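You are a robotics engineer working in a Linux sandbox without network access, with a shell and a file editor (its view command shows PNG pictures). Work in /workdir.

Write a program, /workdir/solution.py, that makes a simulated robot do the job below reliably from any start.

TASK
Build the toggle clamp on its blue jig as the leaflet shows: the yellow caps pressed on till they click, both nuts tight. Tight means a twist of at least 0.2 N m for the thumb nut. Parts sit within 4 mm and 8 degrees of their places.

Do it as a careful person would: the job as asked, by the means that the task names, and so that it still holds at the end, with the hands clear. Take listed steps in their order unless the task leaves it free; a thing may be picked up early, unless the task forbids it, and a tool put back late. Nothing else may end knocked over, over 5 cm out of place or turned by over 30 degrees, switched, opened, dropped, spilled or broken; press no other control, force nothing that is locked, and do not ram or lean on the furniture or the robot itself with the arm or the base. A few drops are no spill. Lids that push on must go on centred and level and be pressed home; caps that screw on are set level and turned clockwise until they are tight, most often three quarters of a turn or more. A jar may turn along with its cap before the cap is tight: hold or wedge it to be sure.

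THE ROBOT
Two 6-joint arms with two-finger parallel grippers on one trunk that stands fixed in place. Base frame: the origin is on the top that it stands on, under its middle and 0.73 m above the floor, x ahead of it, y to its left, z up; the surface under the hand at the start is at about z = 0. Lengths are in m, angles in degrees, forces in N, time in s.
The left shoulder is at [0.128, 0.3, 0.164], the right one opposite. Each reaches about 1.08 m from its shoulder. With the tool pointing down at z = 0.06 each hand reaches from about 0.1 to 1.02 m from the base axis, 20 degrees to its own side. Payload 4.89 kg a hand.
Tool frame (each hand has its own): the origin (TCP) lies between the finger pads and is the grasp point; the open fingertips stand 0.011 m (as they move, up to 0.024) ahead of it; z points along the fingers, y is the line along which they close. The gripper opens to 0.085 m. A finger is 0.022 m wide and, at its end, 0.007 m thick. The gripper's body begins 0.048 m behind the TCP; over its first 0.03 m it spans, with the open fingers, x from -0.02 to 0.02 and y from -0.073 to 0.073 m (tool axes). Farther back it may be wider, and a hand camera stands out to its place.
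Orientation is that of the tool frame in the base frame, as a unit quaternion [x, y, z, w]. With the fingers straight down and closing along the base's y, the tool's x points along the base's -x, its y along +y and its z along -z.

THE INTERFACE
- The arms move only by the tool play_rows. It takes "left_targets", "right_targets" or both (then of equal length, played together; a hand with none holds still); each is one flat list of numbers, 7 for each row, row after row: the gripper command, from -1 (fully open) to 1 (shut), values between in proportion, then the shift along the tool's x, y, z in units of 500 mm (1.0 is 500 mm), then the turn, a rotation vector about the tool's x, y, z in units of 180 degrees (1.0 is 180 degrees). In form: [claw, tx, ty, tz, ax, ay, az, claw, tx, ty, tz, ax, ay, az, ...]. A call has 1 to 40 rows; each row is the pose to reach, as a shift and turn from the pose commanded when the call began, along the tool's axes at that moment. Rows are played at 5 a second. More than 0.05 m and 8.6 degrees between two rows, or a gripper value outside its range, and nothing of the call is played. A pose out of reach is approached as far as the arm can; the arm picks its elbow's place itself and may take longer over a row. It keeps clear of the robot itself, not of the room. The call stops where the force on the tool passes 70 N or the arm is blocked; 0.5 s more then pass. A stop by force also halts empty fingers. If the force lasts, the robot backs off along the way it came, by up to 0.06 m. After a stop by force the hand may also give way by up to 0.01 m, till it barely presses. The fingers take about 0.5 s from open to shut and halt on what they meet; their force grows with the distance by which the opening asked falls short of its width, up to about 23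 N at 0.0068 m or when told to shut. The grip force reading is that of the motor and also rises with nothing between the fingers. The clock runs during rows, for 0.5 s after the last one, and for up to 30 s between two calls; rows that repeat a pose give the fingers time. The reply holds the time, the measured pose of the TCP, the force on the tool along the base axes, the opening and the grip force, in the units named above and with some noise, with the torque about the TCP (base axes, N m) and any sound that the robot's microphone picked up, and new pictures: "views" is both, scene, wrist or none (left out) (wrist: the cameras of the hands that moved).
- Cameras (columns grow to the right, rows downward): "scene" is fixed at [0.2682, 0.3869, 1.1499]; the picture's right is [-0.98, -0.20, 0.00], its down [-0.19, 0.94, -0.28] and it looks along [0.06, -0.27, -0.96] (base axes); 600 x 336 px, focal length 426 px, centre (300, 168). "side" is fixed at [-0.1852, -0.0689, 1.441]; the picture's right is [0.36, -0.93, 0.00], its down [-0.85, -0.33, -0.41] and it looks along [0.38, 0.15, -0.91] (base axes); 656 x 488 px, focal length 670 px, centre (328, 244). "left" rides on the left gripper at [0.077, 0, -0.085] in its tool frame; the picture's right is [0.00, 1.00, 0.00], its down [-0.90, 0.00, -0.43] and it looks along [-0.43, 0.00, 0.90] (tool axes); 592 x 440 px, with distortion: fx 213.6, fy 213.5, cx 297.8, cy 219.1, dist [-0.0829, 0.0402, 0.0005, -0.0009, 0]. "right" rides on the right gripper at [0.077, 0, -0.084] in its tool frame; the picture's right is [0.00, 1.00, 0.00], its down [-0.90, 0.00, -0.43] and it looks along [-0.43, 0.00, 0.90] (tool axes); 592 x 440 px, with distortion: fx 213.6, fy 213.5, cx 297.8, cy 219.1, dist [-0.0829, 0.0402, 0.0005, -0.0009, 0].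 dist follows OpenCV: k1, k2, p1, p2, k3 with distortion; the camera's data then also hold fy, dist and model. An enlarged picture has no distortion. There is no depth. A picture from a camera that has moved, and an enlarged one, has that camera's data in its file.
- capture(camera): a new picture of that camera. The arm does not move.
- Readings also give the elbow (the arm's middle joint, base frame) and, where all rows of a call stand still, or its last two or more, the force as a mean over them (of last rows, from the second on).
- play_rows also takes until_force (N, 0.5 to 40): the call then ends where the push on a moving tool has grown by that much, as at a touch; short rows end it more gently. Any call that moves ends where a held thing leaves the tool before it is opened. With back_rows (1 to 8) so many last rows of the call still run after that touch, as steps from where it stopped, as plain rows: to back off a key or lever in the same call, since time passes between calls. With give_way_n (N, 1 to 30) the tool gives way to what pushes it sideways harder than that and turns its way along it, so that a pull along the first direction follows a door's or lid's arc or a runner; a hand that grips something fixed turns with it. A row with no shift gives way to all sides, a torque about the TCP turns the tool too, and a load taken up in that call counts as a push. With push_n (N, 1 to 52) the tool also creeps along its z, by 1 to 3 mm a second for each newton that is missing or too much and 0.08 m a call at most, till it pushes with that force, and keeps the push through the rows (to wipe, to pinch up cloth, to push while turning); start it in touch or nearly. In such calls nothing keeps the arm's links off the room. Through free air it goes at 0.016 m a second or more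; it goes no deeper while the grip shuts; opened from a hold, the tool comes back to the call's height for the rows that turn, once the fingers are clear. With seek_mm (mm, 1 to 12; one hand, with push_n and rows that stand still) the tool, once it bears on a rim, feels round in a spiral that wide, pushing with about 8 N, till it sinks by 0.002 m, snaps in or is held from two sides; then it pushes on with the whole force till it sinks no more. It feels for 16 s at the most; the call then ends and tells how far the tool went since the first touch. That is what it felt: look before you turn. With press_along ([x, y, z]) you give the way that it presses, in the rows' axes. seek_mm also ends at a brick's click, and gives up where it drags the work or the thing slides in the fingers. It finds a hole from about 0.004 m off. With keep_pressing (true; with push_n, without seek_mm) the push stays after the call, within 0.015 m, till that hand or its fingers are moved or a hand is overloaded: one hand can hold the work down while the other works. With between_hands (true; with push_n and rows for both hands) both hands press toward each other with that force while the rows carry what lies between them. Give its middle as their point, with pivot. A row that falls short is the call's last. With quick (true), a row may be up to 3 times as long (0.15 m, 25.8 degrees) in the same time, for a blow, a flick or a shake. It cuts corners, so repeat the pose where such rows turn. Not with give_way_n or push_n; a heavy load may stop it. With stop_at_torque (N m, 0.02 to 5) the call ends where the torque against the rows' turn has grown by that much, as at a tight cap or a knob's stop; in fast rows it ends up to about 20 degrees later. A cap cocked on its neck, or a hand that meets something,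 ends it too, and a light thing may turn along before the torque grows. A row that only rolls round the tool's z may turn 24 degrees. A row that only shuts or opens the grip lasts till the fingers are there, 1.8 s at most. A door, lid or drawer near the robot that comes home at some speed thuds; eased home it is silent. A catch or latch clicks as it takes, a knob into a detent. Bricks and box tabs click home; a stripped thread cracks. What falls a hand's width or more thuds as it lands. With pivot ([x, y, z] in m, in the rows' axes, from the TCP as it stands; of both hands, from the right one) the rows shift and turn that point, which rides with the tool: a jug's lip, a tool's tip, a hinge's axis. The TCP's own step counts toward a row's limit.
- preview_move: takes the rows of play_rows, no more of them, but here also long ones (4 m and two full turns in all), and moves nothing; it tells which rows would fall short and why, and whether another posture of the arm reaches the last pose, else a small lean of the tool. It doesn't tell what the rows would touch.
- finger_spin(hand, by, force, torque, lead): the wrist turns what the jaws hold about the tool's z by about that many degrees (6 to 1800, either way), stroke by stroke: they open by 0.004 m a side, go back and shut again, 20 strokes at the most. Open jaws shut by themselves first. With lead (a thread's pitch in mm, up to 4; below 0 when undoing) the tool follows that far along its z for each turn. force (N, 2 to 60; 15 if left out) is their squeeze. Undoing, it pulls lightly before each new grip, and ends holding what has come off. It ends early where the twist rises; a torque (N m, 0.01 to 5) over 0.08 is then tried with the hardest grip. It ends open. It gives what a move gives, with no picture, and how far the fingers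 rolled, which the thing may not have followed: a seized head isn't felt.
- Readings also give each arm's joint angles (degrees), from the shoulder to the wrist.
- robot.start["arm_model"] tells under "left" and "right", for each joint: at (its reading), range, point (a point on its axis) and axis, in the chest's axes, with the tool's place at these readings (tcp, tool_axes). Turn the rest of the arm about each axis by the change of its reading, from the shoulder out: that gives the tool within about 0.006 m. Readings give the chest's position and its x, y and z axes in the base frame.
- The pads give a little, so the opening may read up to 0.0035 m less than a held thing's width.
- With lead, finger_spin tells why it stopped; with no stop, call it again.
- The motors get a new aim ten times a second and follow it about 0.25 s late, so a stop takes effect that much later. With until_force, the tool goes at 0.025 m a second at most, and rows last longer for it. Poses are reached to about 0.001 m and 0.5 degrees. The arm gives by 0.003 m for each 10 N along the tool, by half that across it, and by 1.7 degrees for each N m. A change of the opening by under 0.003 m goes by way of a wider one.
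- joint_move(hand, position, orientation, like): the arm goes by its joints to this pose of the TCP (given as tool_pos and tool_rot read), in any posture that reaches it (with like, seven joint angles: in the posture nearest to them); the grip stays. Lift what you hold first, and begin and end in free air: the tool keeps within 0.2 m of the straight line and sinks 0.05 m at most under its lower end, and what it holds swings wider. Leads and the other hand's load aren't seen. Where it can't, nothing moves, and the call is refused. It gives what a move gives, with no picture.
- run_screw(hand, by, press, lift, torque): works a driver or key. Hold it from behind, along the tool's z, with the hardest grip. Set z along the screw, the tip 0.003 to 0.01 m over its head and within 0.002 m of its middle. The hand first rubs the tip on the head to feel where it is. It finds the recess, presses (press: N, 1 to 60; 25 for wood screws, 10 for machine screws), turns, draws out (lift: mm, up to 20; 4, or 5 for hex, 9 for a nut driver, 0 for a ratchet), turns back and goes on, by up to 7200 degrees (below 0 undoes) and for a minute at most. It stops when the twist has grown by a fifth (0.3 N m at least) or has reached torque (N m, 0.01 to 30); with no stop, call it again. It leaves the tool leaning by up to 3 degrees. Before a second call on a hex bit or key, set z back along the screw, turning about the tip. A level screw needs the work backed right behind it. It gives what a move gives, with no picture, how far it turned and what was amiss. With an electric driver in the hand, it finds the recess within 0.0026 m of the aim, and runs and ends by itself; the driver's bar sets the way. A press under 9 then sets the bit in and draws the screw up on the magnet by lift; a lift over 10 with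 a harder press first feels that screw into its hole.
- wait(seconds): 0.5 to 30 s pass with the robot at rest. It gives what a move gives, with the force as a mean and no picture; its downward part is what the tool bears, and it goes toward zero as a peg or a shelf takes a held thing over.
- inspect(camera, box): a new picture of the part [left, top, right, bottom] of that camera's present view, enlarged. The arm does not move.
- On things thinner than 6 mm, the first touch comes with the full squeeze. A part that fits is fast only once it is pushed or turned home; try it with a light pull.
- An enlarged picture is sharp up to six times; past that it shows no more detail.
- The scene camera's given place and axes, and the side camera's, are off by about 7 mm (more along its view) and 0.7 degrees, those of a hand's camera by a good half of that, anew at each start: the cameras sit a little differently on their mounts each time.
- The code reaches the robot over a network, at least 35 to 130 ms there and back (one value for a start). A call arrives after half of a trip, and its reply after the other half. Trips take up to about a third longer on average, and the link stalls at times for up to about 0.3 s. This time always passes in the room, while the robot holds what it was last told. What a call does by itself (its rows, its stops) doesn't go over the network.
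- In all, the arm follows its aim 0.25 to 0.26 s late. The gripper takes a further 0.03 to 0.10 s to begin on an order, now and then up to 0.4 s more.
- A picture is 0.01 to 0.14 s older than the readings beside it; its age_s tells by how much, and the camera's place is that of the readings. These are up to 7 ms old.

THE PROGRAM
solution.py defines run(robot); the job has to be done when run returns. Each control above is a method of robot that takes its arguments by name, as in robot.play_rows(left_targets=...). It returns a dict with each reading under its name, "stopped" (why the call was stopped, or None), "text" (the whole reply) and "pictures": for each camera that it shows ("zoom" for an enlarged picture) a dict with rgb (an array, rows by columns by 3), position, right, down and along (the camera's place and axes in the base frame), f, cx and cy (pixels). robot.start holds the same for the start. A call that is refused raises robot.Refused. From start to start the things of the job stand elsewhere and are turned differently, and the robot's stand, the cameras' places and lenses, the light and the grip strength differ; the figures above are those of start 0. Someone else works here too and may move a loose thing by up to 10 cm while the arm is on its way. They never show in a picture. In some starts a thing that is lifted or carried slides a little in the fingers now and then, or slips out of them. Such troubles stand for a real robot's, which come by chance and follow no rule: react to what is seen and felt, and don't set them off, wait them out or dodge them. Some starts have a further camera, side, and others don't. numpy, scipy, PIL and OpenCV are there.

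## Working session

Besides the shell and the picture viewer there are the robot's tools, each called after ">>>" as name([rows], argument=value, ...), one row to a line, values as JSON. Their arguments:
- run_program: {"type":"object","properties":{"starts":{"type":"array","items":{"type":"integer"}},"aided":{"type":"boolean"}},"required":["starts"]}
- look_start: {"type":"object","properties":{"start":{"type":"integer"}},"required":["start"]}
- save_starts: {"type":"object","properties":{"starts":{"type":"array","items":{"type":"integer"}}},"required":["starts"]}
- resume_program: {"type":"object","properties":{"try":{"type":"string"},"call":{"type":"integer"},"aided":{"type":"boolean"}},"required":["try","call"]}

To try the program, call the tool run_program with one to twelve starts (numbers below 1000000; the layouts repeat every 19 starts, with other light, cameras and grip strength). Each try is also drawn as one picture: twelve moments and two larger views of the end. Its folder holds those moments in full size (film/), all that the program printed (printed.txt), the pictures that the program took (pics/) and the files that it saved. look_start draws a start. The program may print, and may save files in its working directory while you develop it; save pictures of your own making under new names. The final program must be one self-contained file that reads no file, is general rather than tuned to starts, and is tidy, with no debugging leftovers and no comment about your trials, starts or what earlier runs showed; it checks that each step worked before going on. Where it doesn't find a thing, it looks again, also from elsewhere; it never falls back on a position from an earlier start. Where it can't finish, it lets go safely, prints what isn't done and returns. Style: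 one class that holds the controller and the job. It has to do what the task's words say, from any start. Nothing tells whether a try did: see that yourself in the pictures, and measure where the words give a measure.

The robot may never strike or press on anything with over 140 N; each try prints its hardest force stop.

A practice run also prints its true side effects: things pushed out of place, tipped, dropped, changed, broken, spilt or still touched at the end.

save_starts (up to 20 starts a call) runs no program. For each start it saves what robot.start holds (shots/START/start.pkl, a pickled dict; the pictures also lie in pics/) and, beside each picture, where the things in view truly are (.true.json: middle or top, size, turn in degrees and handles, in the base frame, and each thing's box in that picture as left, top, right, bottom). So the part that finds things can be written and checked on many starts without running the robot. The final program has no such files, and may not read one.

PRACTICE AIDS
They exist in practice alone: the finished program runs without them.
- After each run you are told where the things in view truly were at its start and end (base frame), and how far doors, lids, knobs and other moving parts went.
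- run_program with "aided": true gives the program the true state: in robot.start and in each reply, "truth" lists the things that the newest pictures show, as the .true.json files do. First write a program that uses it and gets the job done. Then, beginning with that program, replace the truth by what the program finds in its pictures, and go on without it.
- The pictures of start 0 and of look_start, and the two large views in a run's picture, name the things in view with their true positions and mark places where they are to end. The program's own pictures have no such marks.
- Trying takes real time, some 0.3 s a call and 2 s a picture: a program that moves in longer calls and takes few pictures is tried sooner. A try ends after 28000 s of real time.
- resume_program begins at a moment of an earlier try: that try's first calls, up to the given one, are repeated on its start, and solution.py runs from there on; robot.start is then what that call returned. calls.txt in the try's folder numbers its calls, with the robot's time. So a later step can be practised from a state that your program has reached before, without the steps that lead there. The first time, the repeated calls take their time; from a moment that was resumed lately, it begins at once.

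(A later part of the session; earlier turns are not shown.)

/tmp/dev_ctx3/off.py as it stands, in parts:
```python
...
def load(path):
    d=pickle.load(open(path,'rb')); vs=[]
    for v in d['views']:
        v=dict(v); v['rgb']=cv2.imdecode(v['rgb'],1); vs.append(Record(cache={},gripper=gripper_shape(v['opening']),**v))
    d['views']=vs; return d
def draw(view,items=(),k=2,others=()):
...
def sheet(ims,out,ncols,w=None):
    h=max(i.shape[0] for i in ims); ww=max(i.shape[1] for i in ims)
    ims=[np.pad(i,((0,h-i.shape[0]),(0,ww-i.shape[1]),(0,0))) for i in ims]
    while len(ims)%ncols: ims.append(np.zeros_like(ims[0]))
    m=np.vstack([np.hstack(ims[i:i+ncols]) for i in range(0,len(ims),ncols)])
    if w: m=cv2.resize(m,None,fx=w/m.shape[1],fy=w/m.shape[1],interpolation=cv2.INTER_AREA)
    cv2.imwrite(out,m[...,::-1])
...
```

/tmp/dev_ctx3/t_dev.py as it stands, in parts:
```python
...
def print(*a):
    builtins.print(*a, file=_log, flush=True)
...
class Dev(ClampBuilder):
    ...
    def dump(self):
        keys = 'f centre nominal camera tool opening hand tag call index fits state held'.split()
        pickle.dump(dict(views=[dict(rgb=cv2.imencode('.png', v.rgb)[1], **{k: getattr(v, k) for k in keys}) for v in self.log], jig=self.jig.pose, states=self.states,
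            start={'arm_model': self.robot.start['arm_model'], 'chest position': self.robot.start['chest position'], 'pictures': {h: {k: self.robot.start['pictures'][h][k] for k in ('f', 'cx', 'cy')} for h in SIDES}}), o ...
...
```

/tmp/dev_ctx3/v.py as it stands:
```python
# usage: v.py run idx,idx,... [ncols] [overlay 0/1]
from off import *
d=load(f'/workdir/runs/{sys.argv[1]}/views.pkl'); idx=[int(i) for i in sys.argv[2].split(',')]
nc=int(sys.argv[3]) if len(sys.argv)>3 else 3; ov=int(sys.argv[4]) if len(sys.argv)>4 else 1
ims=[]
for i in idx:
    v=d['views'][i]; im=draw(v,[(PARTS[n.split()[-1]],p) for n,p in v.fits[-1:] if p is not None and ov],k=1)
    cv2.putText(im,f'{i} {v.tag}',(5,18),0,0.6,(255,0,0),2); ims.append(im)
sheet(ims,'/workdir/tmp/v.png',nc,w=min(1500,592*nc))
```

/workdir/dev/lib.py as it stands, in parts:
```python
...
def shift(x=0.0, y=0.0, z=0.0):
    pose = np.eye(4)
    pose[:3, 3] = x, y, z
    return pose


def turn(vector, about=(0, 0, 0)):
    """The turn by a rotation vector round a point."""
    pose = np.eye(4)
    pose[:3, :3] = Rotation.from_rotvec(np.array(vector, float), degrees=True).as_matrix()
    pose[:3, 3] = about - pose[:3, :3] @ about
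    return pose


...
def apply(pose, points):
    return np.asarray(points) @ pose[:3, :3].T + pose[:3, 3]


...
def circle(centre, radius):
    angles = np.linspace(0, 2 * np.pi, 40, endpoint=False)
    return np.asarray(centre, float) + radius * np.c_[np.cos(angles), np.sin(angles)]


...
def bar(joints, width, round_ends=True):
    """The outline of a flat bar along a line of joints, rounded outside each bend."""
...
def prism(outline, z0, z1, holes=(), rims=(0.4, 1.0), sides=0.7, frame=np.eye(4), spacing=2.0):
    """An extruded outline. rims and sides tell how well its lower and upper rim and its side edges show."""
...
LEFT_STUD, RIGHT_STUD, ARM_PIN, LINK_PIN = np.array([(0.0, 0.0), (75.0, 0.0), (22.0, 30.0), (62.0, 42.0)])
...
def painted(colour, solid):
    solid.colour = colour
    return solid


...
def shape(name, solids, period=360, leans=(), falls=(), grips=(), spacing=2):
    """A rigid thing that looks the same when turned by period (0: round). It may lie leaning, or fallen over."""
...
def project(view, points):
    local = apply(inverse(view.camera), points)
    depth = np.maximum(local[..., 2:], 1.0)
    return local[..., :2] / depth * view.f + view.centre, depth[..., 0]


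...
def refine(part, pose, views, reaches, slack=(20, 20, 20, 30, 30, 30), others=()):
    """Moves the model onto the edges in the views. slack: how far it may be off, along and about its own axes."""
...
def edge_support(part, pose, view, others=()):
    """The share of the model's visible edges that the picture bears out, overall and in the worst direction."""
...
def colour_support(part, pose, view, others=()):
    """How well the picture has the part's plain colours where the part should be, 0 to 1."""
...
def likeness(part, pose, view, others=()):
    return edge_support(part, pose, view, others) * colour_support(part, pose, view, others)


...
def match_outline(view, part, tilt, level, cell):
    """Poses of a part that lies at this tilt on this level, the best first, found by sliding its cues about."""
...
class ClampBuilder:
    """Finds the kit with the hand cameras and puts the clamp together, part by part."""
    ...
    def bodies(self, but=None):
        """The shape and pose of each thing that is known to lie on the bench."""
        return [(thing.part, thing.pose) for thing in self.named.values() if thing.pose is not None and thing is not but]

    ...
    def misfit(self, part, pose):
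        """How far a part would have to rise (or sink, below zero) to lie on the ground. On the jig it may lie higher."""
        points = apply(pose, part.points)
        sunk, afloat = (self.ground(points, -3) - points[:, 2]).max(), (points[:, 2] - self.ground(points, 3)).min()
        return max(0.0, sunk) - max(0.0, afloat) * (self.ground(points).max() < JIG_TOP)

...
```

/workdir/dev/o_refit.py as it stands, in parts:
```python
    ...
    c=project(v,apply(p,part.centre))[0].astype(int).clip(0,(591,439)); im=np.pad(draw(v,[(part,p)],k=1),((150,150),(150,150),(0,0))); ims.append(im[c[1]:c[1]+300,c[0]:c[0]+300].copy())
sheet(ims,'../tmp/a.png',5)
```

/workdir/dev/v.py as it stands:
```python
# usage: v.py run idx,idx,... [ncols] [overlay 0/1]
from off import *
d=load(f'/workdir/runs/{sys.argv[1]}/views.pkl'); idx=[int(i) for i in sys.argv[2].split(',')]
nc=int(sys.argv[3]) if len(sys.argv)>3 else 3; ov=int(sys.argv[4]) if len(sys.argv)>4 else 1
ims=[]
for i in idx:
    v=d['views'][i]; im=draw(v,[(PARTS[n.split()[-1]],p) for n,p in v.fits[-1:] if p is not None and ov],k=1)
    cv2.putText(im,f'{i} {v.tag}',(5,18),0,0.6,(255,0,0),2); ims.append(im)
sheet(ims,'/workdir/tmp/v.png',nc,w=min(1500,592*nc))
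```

```bash
cd /workdir/dev; export OMP_NUM_THREADS=1; grep -n "" ../runs/019_start0/log.txt | sed -n '/== strap/,$p' | cut -c1-220; python3 v.py 019_start0 55,56,57,58,59,60 3 1; ls ../runs/019_start0; grep -n -i "strap" ../runs/019_start0/*.txt | grep -v log.txt | head
```

```text
86:[324] t=552.0 real=883 == strap
87:   [327] fit v54 examine strap 1 [553.2  14.8  14. ] y-133.5 t7.9 0.88 [0.89]
88:   [330] fit v55 pick strap 1 [553.3  14.8  14.2] y-133.5 t7.9 0.88 [0.87 0.88]
89:   [334] grasp strap right fits True cost 2.7 yaw 46 lean 8 w 18.6 True
90:   [336] STOP play_rows stopped in row 13 (right hand): the held thing left the tool; the commanded pose is now the measured one
91:   [336] LOST strap [338.   58.2 118. ] [312.7  62.4  50.2] y-89.9 t0.0
92:   [339] fit v56 examine strap 1 [311.5  63.3  49.2] y-86.9 t162.4 0.35 [0.35]
93:   [339] fit v56 examine strap 11 [311.2  63.1  43. ] y89.3 t155.3 0.40 [0.36]
94:   [347] fit v58 examine strap 1 [440.7  46.8  26.1] y-127.8 t17.8 0.37 [0.38]
95:   [347] fit v58 examine strap 11 [398.6  11.2  38.3] y-47.5 t76.9 0.39 [0.08]
96:stock strap [225.7  51.4  19.9] y-90.2 t73.6; left nut [ 420.2 -168.5   17. ] y0.3 t0.5; right nut [ 235.6 -193.7   17.7] y-0.9 t3.0
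97:   NO PLAN strap [225.7  51.4  19.9] y-90.2 t73.6
98:   [376] fit v65 examine strap 1 [226.5  52.9   7.7] y-90.4 t93.1 0.09 [0.29]
99:   [376] fit v65 examine strap 11 [314.8  60.1  29.9] y89.8 t16.6 0.30 [0.26]
100:stock strap [224.4  88.5  21.8] y-90.0 t86.2; left nut [ 235.1 -194.6   16.3] y-0.4 t1.0; right nut [ 419.8 -168.4   17.4] y0.2 t1.2
101:   NO PLAN strap [224.4  88.5  21.8] y-90.0 t86.2
102:   [407] travel failed right [222.75  79.26 159.43] -100 [221.2  81.5 159. ] play
103:   [410] fit v72 examine strap 1 [223.3  80.9  13.5] y-89.9 t85.4 0.28 [0.35]
104:   [410] fit v72 examine strap 11 [276.9  81.   41.1] y91.3 t10.5 0.32 [0.31]
105:stock strap [272.9  57.2  44.6] y92.6 t19.2; left nut [ 420.2 -168.5   17.3] y-0.0 t3.1; right nut [ 234.9 -194.4   16.7] y-0.3 t0.9
106:   [446] fit v79 examine strap 1 [268.3  52.7  33.6] y92.1 t25.7 0.62 [0.37]
107:   [446] fit v79 examine strap 11 [268.2  52.7  33.5] y92.1 t25.8 0.62 [0.37]
108:   NO PLAN strap [270.4  53.   38.7] y92.1 t25.8
109:   NO PLAN strap [270.4  53.   38.7] y92.1 t25.8
110:   [449] fit v80 examine strap 1 [267.7  51.6  37. ] y91.6 t116.9 0.19 [0.23]
111:   [449] fit v80 examine strap 11 [314.9  65.9  38.3] y89.0 t166.2 0.48 [0.25]
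112:   NO PLAN strap [314.6  66.9  41.1] y89.0 t166.2
113:   NO PLAN strap [314.6  66.9  41.1] y89.0 t166.2
114:   [454] fit v81 examine strap 1 [315.5  66.9  39.6] y91.3 t166.9 0.36 [0.26]
115:   [454] fit v81 examine strap 11 [315.7  68.2  44.6] y90.7 t169.9 0.32 [0.24]
116:stock strap [338.5 153.4  31.4] y49.4 t86.0; left nut [ 420.2 -168.1   17.3] y0.4 t0.9; right nut [ 235.2 -193.7   17.5] y-0.1 t2.9
117:   NO PLAN strap [338.5 153.4  31.4] y49.4 t86.0
118:   [489] fit v89 examine strap 1 [340.1 149.2  30.5] y49.6 t81.5 0.23 [0.28]
119:   [489] fit v89 examine strap 11 [358.9 156.2  44.3] y48.4 t14.6 0.38 [0.37]
120:stock strap [262.7  61.7  35.2] y90.4 t90.6; left nut [ 235.  -194.5   16.3] y-0.6 t0.5; right nut [ 419.5 -168.2   17.4] y0.1 t0.9
121:   NO PLAN strap [262.7  61.7  35.2] y90.4 t90.6
122:   [520] fit v96 examine strap 1 [266.6  56.2  55.9] y90.7 t109.5 0.27 [0.08]
123:   [520] fit v96 examine strap 11 [313.5  61.6  41.8] y91.7 t165.4 0.44 [0.37]
124:   [525] fit v97 pick strap 1 [314.1  62.9  39.3] y92.3 t165.0 0.31 [0.35 0.22]
125:   [529] fit v98 examine strap 1 [317.3  64.5  47.2] y-87.8 t155.0 0.30 [0.26]
126:   [529] fit v98 examine strap 11 [344.7 125.5  47.2] y48.0 t13.6 0.49 [0.45]
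127:   [532] fit v99 pick strap 1 [341.3 127.8  41.9] y-130.2 t16.8 0.25 [0.32 0.14]
128:   [536] fit v100 examine strap 1 [349.9 122.   57.6] y49.8 t15.7 0.35 [0.35]
129:   [536] fit v100 examine strap 11 [350.1 121.9  58.1] y50.0 t16.0 0.35 [0.35]
130:   NO PLAN strap [282.4  67.7  39.7] y-92.9 t73.6
131:   [546] fit v102 examine strap 1 [279.1  68.6  30.6] y90.0 t67.5 0.15 [0.22]
132:   [546] fit v102 examine strap 11 [286.9  66.9  38.8] y-88.5 t85.2 0.50 [0.5]
133:   NO PLAN strap [287.1  65.9  41.2] y-88.5 t85.2
134:   NO PLAN strap [287.1  65.9  41.2] y-88.5 t85.2
135:   [549] fit v103 examine strap 1 [287.7  63.2  45.2] y-88.3 t84.1 0.54 [0.54]
136:   [549] fit v103 examine strap 11 [287.6  63.5  44.4] y-88.3 t84.1 0.55 [0.55]
137:   NO PLAN strap [287.6  63.5  44.4] y-88.3 t84.1
138:   NO PLAN strap [287.6  63.5  44.4] y-88.3 t84.1
139:   [552] fit v104 examine strap 1 [287.3  63.7  43. ] y-88.5 t83.8 0.53 [0.53]
140:   [552] fit v104 examine strap 11 [287.2  61.1  42. ] y-89.2 t83.8 0.52 [0.52]
141:   NO PLAN strap [287.2  61.1  42. ] y-89.2 t83.8
142:Stopped: the strap could not be fitted.
143:Not done: strap, left nut, right nut.
144:end 554 977.4 1560 cpu 365
calls.txt
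film
film.png
log.txt
pics
printed.txt
solution.py
views.pkl
```

View /workdir/tmp/v.png

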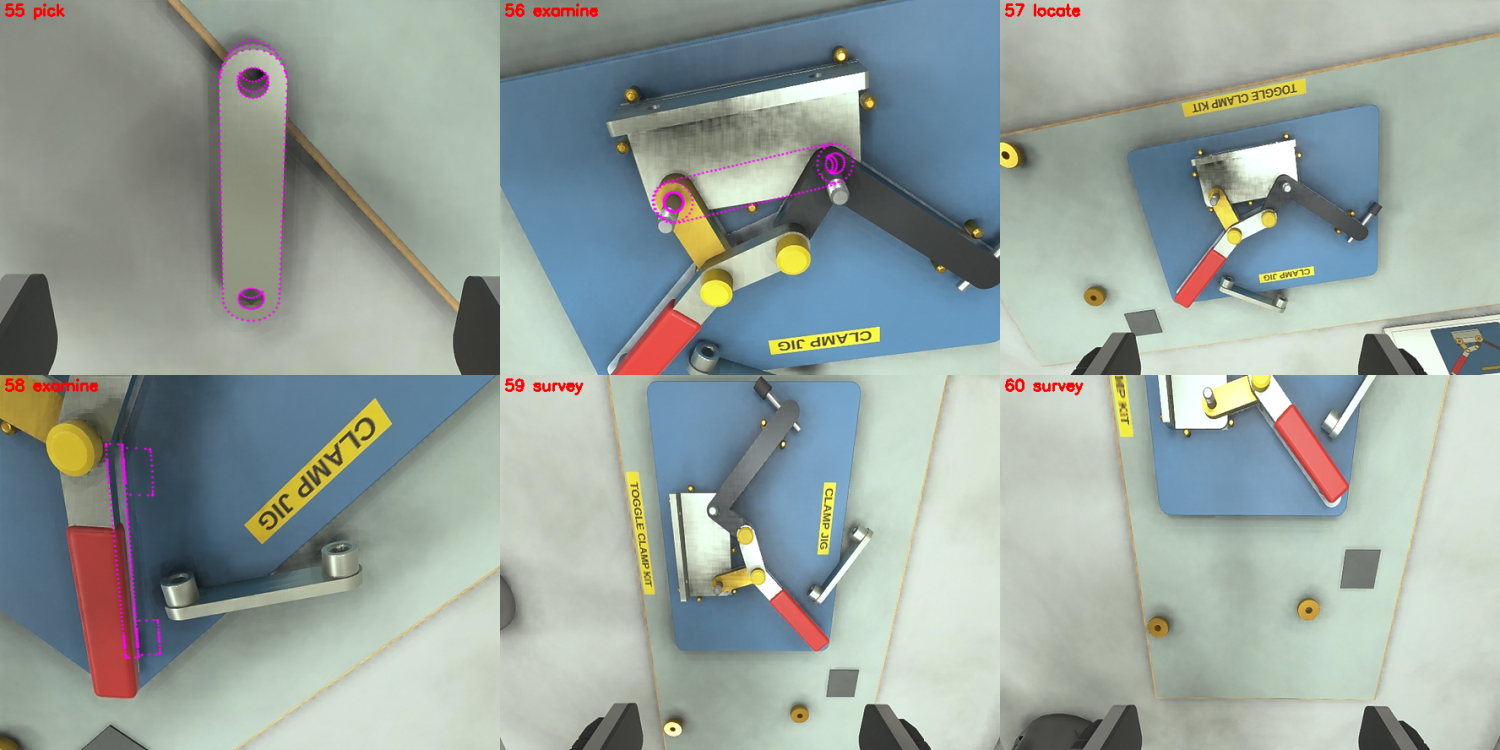

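```bash
cd /workdir/dev; export OMP_NUM_THREADS=1; cat > o_x.py <<'E'
from off import *
d=load('../runs/019_start0/views.pkl'); V=d['views']
b=ClampBuilder(Record(start=pickle.load(open('../shots/0/start.pkl','rb')))); b.jig.pose=d['jig']
st=d['states'][324]
for n,(p,f) in st['things'].items(): b.named[n].pose,b.named[n].fitted=p,f
t=b.named['strap']; part=t.part
views=[V[i] for i in (57,58,59)]
res=[]
for yaw in (-122,):
  for roll in range(0,360,20):
    p=shift(444,45,35)@turn(yaw*Z)@turn(roll*X)@shift(*-part.centre)
    p=refine(part,p,views,(5,4,3,2,1.5,1,0.7,0.5),(10,10,10,25,25,25))
    res.append((np.mean([likeness(part,p,v) for v in views]),roll,p))
res.sort(key=lambda r:-r[0])
for s,r,p in res[:5]: print(round(s,2),r,apply(p,part.centre),p[2,:3],[ (round(edge_support(part,p,v),2),round(colour_support(part,p,v),2)) for v in views], b.misfit(part,p))
p=res[0][2]; pickle.dump(p,open('../tmp/p.pkl','wb'))
sheet([draw(v,[(part,p)],k=1) for v in views],'../tmp/a.png',3)
t0=time.time(); list(match_outline(V[58],part,90*X,25,1.5)); print(time.time()-t0)
t0=time.time(); list(match_outline(V[58],part,120*X,25,1.5)); print(time.time()-t0)
t0=time.time(); list(match_outline(V[57],part,120*X,25,2.5)); print(time.time()-t0)
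t0=time.time(); list(match_outline(V[57],part,130*X,25,2.5)); print(time.time()-t0)
t0=time.time(); refine(part,p,views[1:2],(5,4,3,2,1.5,1)); print(time.time()-t0)
t0=time.time(); likeness(part,p,views[1],b.bodies(t)); print(time.time()-t0)
E
python3 o_x.py
```

```text
0.39 0 [444.96  43.29  30.03] [-0.01  0.12  0.99] [(0.44, np.float32(1.0)), (0.43, np.float32(1.0)), (0.3, np.float32(1.0))] 4.444822704776723
0.38 120 [445.39  45.83  32.59] [ 0.16  0.91 -0.38] [(0.44, np.float32(1.0)), (0.34, np.float32(1.0)), (0.37, np.float32(1.0))] 4.9911210422588645
0.38 20 [445.12  42.81  32.39] [0.02 0.35 0.94] [(0.41, np.float32(1.0)), (0.33, np.float32(1.0)), (0.41, np.float32(1.0))] 2.5772457426254505
0.35 240 [443.5   43.98  35.49] [-0.07 -0.59 -0.81] [(0.4, np.float32(1.0)), (0.35, np.float32(1.0)), (0.3, np.float32(1.0))] 4.248517120791497
0.35 260 [443.6   44.82  34.15] [ 0.02 -1.   -0.  ] [(0.57, np.float32(0.74)), (0.62, np.float32(1.0)), (0.57, np.float32(0.0))] 0.29113992979576153
1.2511589527130127
0.598397970199585
1.4150424003601074
0.3850994110107422
0.049376487731933594
0.03186345100402832
```

View /workdir/tmp/a.png

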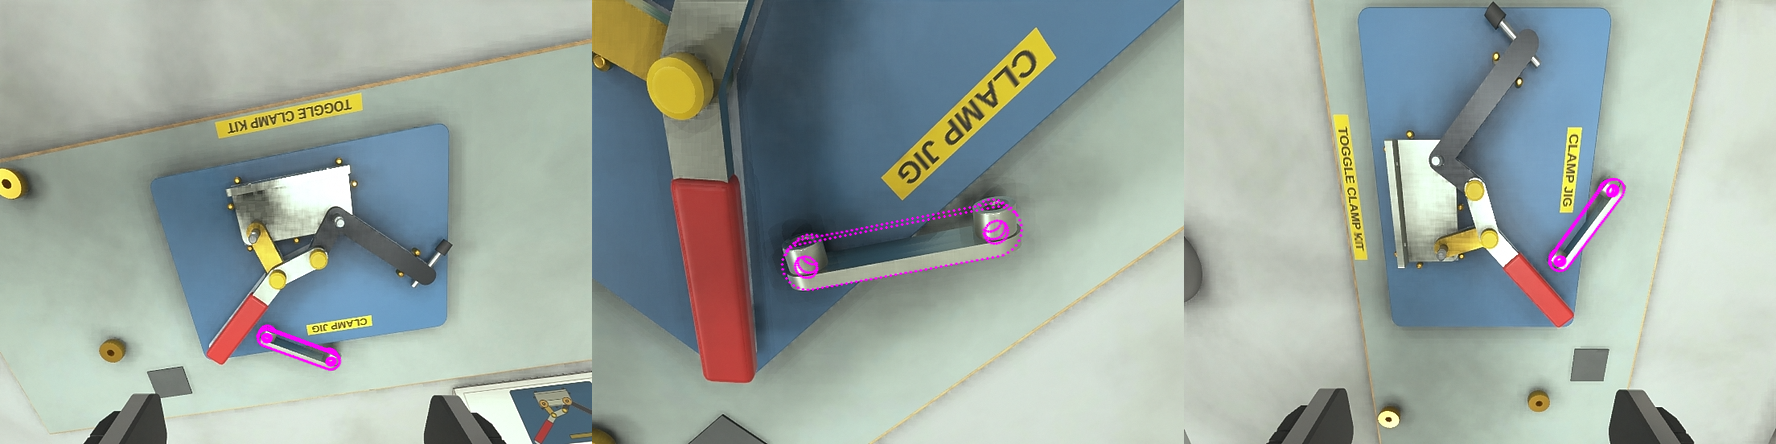

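```bash
cd /workdir/dev; export OMP_NUM_THREADS=1; cat >> o_x.py <<'E'
p=[r for r in res if r[1]==260][0][2]
for _ in range(2): p=refine(part,p,views,(2,1.5,1,0.7,0.5),(10,10,10,25,25,25))
print(apply(p,part.centre),p[2,:3],[ (round(edge_support(part,p,v),2),round(colour_support(part,p,v),2)) for v in views], b.misfit(part,p))
ims=[]
for v in views:
    c=project(v,apply(p,part.centre))[0].astype(int); h=150 if v is views[1] else 75; k=600//(2*h)
    for items in ([],[(part,p)]):
        im=np.pad(draw(v,items,k=k),((300,300),(300,300),(0,0))); ims.append(im[c[1]*k+100:c[1]*k+500,c[0]*k:c[0]*k+600].copy())
sheet(ims[::2]+ims[1::2],'../tmp/a.png',3)
E
python3 o_x.py | tail -1
```

```text
[443.61  44.83  34.14] [ 0.02 -1.   -0.  ] [(0.57, np.float32(0.74)), (0.62, np.float32(1.0)), (0.57, np.float32(0.0))] 0.2977264855884343
```

View /workdir/tmp/a.png

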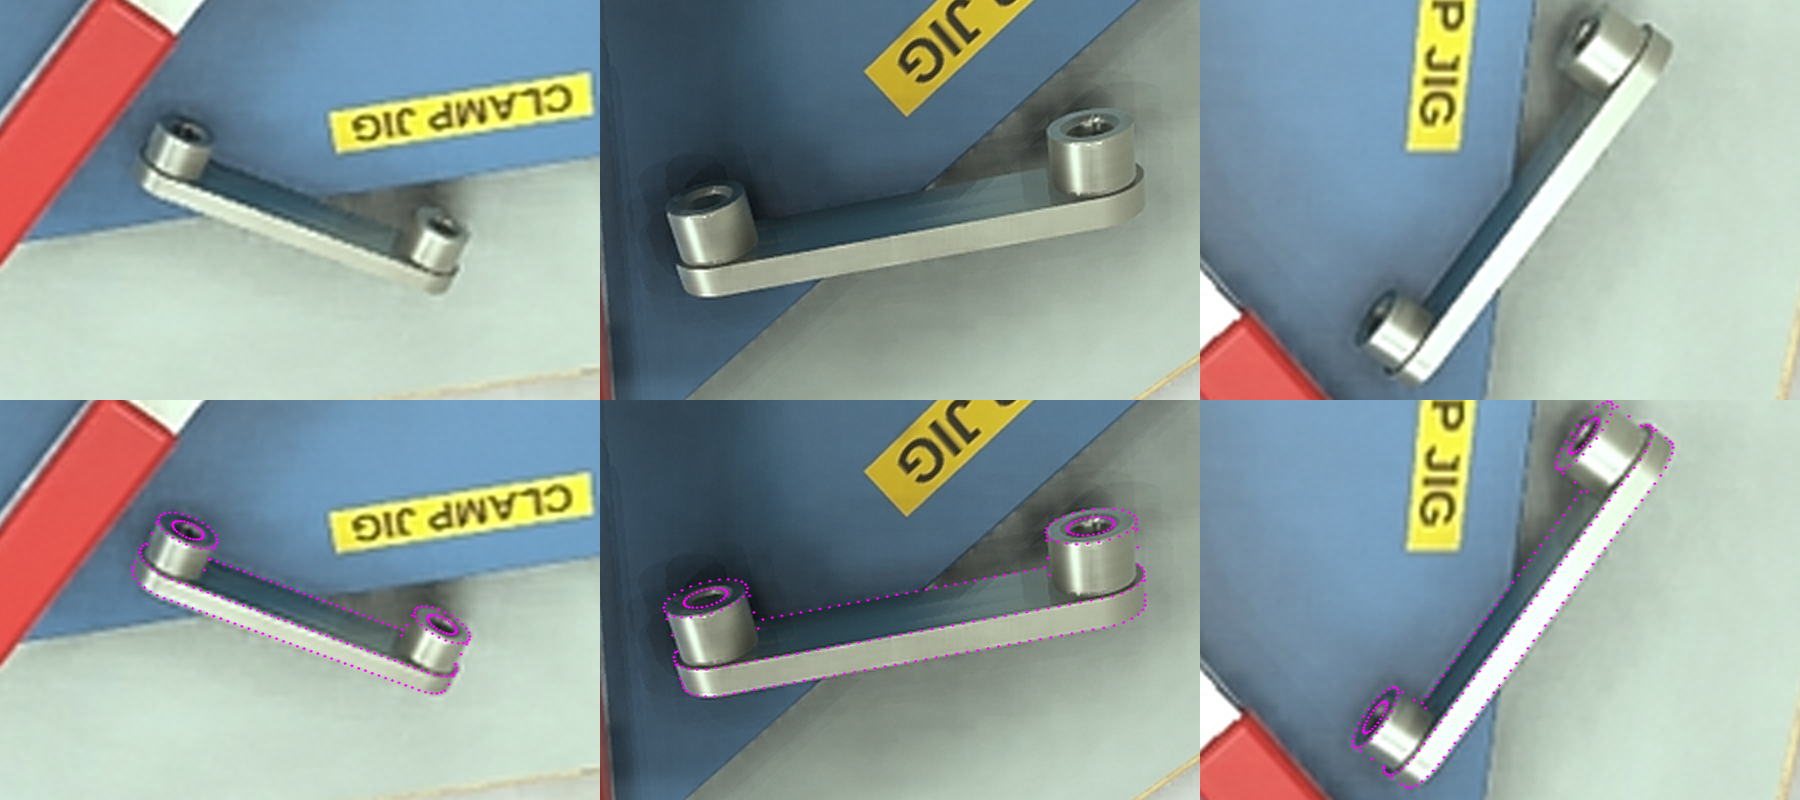

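```bash
cd /workdir/dev; export OMP_NUM_THREADS=1; cat > o_x.py <<'E'
from off import *
d=load('../runs/019_start0/views.pkl'); V=d['views']
views=[V[i] for i in (57,58,59)]
p0=shift(443.6,44.8,34.1)@turn(-122*Z)@turn(270*X)@shift(-37.5,0,-8.25)
def mk(z0,r,top=16.5,w=19,hole=4.35,base=0):
    holes = [(LEFT_STUD, hole), (RIGHT_STUD, hole)]
    solids = [painted("steel", prism(bar([LEFT_STUD, RIGHT_STUD], w), 10.5, top, holes=holes, rims=(0.6, 1)))]
    solids += [prism(circle(h[0], r), z0, 10.5, holes=[h], rims=(0.5, base)) for h in holes]
    return shape("strap", solids, period=180)
for kw in [dict(z0=z,r=8.4) for z in (0,0.5,1,1.5,2)]+[dict(z0=1,r=r) for r in (8,8.2,8.6)]+[dict(z0=1,r=8.2,top=t) for t in (16,16.3,16.8)]+[dict(z0=1,r=8.2,w=w) for w in (18,18.5,19.5)]+[dict(z0=1,r=8.2,hole=w) for w in (4,4.7,5)]+[dict(z0=1,r=8.2,base=0.5)]:
    part=mk(**kw); p=refine(part,p0,views,(3,2,1.5,1,0.7,0.5,0.5),(10,10,10,25,25,25))
    print(kw,[round(edge_support(part,p,v),2) for v in views],p[:3,3],p[2,:3])
E
python3 o_x.py
```

```text
{'z0': 0, 'r': 8.4} [0.57, 0.62, 0.57] [456.96  80.8   33.42] [ 0.02 -1.   -0.  ]
{'z0': 0.5, 'r': 8.4} [0.6, 0.63, 0.58] [456.4   80.74  34.34] [-0. -1. -0.]
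{'z0': 1, 'r': 8.4} [0.61, 0.65, 0.57] [456.29  80.73  34.5 ] [-0.01 -1.   -0.  ]
{'z0': 1.5, 'r': 8.4} [0.6, 0.67, 0.55] [456.23  80.82  34.68] [-0.01 -1.   -0.  ]
{'z0': 2, 'r': 8.4} [0.57, 0.64, 0.51] [456.25  80.8   34.63] [-0.01 -1.   -0.  ]
{'z0': 1, 'r': 8} [0.61, 0.75, 0.59] [456.27  80.78  34.6 ] [-0.01 -1.   -0.  ]
{'z0': 1, 'r': 8.2} [0.61, 0.72, 0.58] [456.25  80.75  34.6 ] [-0.01 -1.   -0.  ]
{'z0': 1, 'r': 8.6} [0.6, 0.6, 0.56] [456.24  80.73  34.6 ] [-0.01 -1.   -0.  ]
{'z0': 1, 'r': 8.2, 'top': 16} [0.61, 0.65, 0.54] [456.31  80.73  35.32] [-0.01 -1.   -0.03]
{'z0': 1, 'r': 8.2, 'top': 16.3} [0.61, 0.71, 0.56] [456.31  80.75  34.74] [-0.01 -1.   -0.01]
{'z0': 1, 'r': 8.2, 'top': 16.8} [0.59, 0.7, 0.58] [456.2   80.75  34.3 ] [-0.01 -1.    0.  ]
{'z0': 1, 'r': 8.2, 'w': 18} [0.6, 0.68, 0.57] [455.9   81.2   36.12] [-0.01 -1.   -0.02]
{'z0': 1, 'r': 8.2, 'w': 18.5} [0.62, 0.7, 0.57] [456.14  80.98  35.24] [-0.   -1.   -0.01]
{'z0': 1, 'r': 8.2, 'w': 19.5} [0.59, 0.71, 0.56] [456.39  80.59  34.  ] [-0.01 -1.    0.01]
{'z0': 1, 'r': 8.2, 'hole': 4} [0.64, 0.75, 0.59] [456.28  80.78  34.57] [-0.01 -1.   -0.  ]
{'z0': 1, 'r': 8.2, 'hole': 4.7} [0.6, 0.68, 0.57] [456.26  80.76  34.59] [-0.01 -1.   -0.  ]
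{'z0': 1, 'r': 8.2, 'hole': 5} [0.58, 0.69, 0.57] [456.29  80.78  34.54] [-0.01 -1.   -0.  ]
{'z0': 1, 'r': 8.2, 'base': 0.5} [0.57, 0.72, 0.55] [456.17  80.72  34.7 ] [-0.01 -1.   -0.  ]
```

```bash
cd /workdir/runs; grep -h "insert\|screwed" 01[489]*/log.txt | sort -k3,4 | cut -c1-120 | awk '{$1="";print}' | grep -i "strap\|nut\|arm\|link" | head -90; grep -h "pick strap" 01[489]*/log.txt | head -12
```

```text
 insert arm True calls 4 [-0.62 1.45 1.73] [-0.5, -3.6, -0.5]
 insert arm True calls 2 [ 0.67 -0.18 -0.27] [-0.5, 0.1, 3.4]
 insert arm True calls 2 [-0.07 -0.66 -0.3 ] [-0.1, -1.3, -1.9]
 insert arm True calls 2 [-1.01 -0.48 0.57] [0.9, -1.1, -2.3]
 insert arm True calls 2 [-0.16 0.53 -0.26] [1.4, -2.5, -1.7]
 insert arm True calls 2 [-0.1 0.37 -0.36] [0.5, 0.1, -2.4]
 insert arm True calls 2 [ 0.2 -0.39 0.03] [-0.5, -0.2, 1.0]
 insert arm True calls 2 [ 0.85 0.35 -0.39] [-0.1, -0.1, 2.3]
 insert arm True calls 2 [ 0.02 0.08 -0.17] [0.1, -0.7, 4.4]
 insert arm True calls 2 [-0.84 -0.17 -0.42] [2.8, -0.2, -0.5]
 insert arm True calls 4 [ 0.6 1.55 -0.13] [0.2, -0.5, 3.0]
 insert arm True calls 2 [ 0.3 -0.19 -0.41] [-2.0, 0.8, 4.6]
 insert arm True calls 2 [ 0.85 0.09 -0.25] [-0.5, 0.1, 0.3]
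 insert arm True calls 2 [ 0.18 -0.07 -0.4 ] [-0.1, 0.1, 3.1]
 insert arm True calls 2 [-0.24 -0.11 -0.52] [-0.8, -1.4, 1.2]
 insert arm True calls 2 [ 0.28 0.47 -0.18] [0.8, 0.3, 1.6]
 insert left nut True calls 1 [0.08 0.67 6.62] [-0.1, -0.4, 0.5]
 insert left nut True calls 1 [ 0.38 -0.25 7.2 ] [3.0, 0.4, 0.2]
 screwed left nut True [ 0.46 -0.35 -0.22]
 screwed left nut True [ 0.08 0.58 -0.01]
 insert left nut True calls 1 [-0.09 0.03 6.84] [-0.4, 0.1, 0.6]
 screwed left nut True [-0.12 -0.21 -0.36]
 insert left nut True calls 1 [ 0.12 -0.01 7.01] [-0.4, -0.6, -0.6]
 screwed left nut True [ 0.09 -0.09 -0.41]
 insert left nut True calls 1 [-0.14 -0.28 6.61] [0.4, 0.0, 0.1]
 screwed left nut True [ 0.11 -0.38 -0.3 ]
 insert left nut True calls 1 [ 0.01 -0.19 6.74] [0.0, -0.4, 0.8]
 insert left nut True calls 1 [-0.34 0.52 6.18] [0.5, -0.3, 0.4]
 screwed left nut False False
 screwed left nut True [ 0.5 0.38 -0.24]
 insert left nut True calls 1 [-0.3 -0.08 6.91] [-0.5, 1.3, 0.1]
 screwed left nut True [-0.07 -0.57 -0.56]
 insert link True calls 2 [ 0.46 0.28 -0.88] [-1.2, 0.1, 4.8]
 insert link True calls 2 [ 0.04 0.56 -0.65] [-0.7, -0.1, 2.5]
 insert link True calls 2 [ 0.38 0.33 -0.69] [-1.1, 2.0, 4.5]
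 insert link True calls 2 [-0.27 0.2 -0.52] [-0.4, 1.0, 5.8]
 insert link True calls 2 [ 0.02 -0.38 -0.67] [-1.1, 1.1, 2.0]
 insert link True calls 4 [ 0.33 -0.81 0.14] [-0.1, 1.0, 3.1]
 insert link True calls 2 [ 0.35 0.18 -0.81] [0.2, 0.3, 1.5]
 insert link True calls 3 [ 0.02 0.71 -0.46] [-0.6, -2.3, 3.4]
 insert link True calls 3 [ 1.7 -0.26 -0.84] [-0.6, -0.6, 3.3]
 insert link True calls 2 [ 0.11 0.24 -0.5 ] [-0.4, 0.4, 1.1]
 insert link True calls 2 [ 0.26 -0.01 -0.64] [-0.3, 0.1, 3.7]
 insert link True calls 2 [ 0.21 -0.01 -0.42] [-0.6, -1.1, 1.9]
 insert right nut True calls 1 [-0.29 -0.41 7.36] [-0.2, 0.2, 0.4]
 screwed right nut True [-0.06 -0.47 -0.53]
 insert right nut True calls 1 [0.43 0.2 6.68] [0.0, 0.1, 0.9]
 screwed right nut True [0.52 0.21 0.42]
 insert right nut True calls 1 [0.32 0.17 6.69] [-1.3, -0.1, 0.8]
 insert right nut True calls 1 [-0.02 0.21 6.6 ] [-0.5, 0.5, 0.1]
 screwed right nut True [-0.36 0.37 -0.75]
 screwed right nut True [ 0.34 -0.03 -0.17]
 insert right nut True calls 1 [ 0.23 -0.09 6.7 ] [0.6, 0.1, 0.5]
 screwed right nut True [-0.48 -0.18 -0.63]
 insert right nut True calls 1 [-1.14 -0.5 6.75] [3.5, -0.7, 0.2]
 screwed right nut True [-0.77 -0.06 -0.5 ]
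 insert right nut True calls 1 [-0.2 -0.28 6.73] [0.6, -0.3, 0.3]
 screwed right nut True [-0.41 0.32 -0.16]
 insert strap True calls 2 [ 1.05 0.93 -0.28] [-1.0, -2.5, 6.2]
 insert strap True calls 2 [ 0.04 -0.09 -0.65] [-0.2, -0.3, 1.8]
 insert strap True calls 2 [ 0. 0.22 -0.24] [0.0, 0.4, -0.5]
 insert strap True calls 2 [ 0.38 0.61 -0.14] [0.0, 0.7, -1.0]
 insert strap True calls 2 [-0.29 -0.56 -0.01] [-0.3, 3.2, 3.7]
 insert strap True calls 2 [-0. -0.24 -0.36] [0.1, 1.5, 4.8]
 insert strap True calls 2 [0.51 0.18 0.26] [-1.4, 0.7, 5.9]
 insert strap True calls 3 [-0.51 0.51 -0.57] [0.1, 0.1, 2.8]
   [177] fit v48 pick strap 1 [ 298.7 -298.3   14.1] y122.9 t7.8 0.78 [0.73 0.84]
   [184] fit v40 pick strap 1 [ 185.9 -143.3    8.2] y81.4 t1.1 0.84 [0.82 0.87]
   [207] fit v44 pick strap 1 [514.5  79.9  14.8] y29.2 t8.2 0.68 [0.54 0.83]
   [288] fit v56 pick strap 1 [ 294.8 -397.5   14.7] y-139.2 t18.8 0.51 [0.54 0.52]
   [224] fit v46 pick strap 1 [561.  102.1  13.3] y53.5 t10.1 0.85 [0.82 0.9 ]
   [330] fit v55 pick strap 1 [553.3  14.8  14.2] y-133.5 t7.9 0.88 [0.87 0.88]
   [525] fit v97 pick strap 1 [314.1  62.9  39.3] y92.3 t165.0 0.31 [0.35 0.22]
   [532] fit v99 pick strap 1 [341.3 127.8  41.9] y-130.2 t16.8 0.25 [0.32 0.14]
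   [285] fit v49 pick strap 1 [ 257.1 -338.9   18.1] y-40.1 t1.0 0.71 [0.69 0.73]
   [239] fit v47 pick strap 1 [ 319.2 -406.    18.2] y-59.5 t0.9 0.76 [0.67 0.86]
   [242] fit v48 pick strap 1 [ 319.2 -405.7   18.5] y-59.5 t0.8 0.74 [0.59 0.86 0.77]
   [240] fit v43 pick strap 1 [ 294.7 -397.2   14.4] y-139.1 t19.4 0.42 [0.38 0.52]
```

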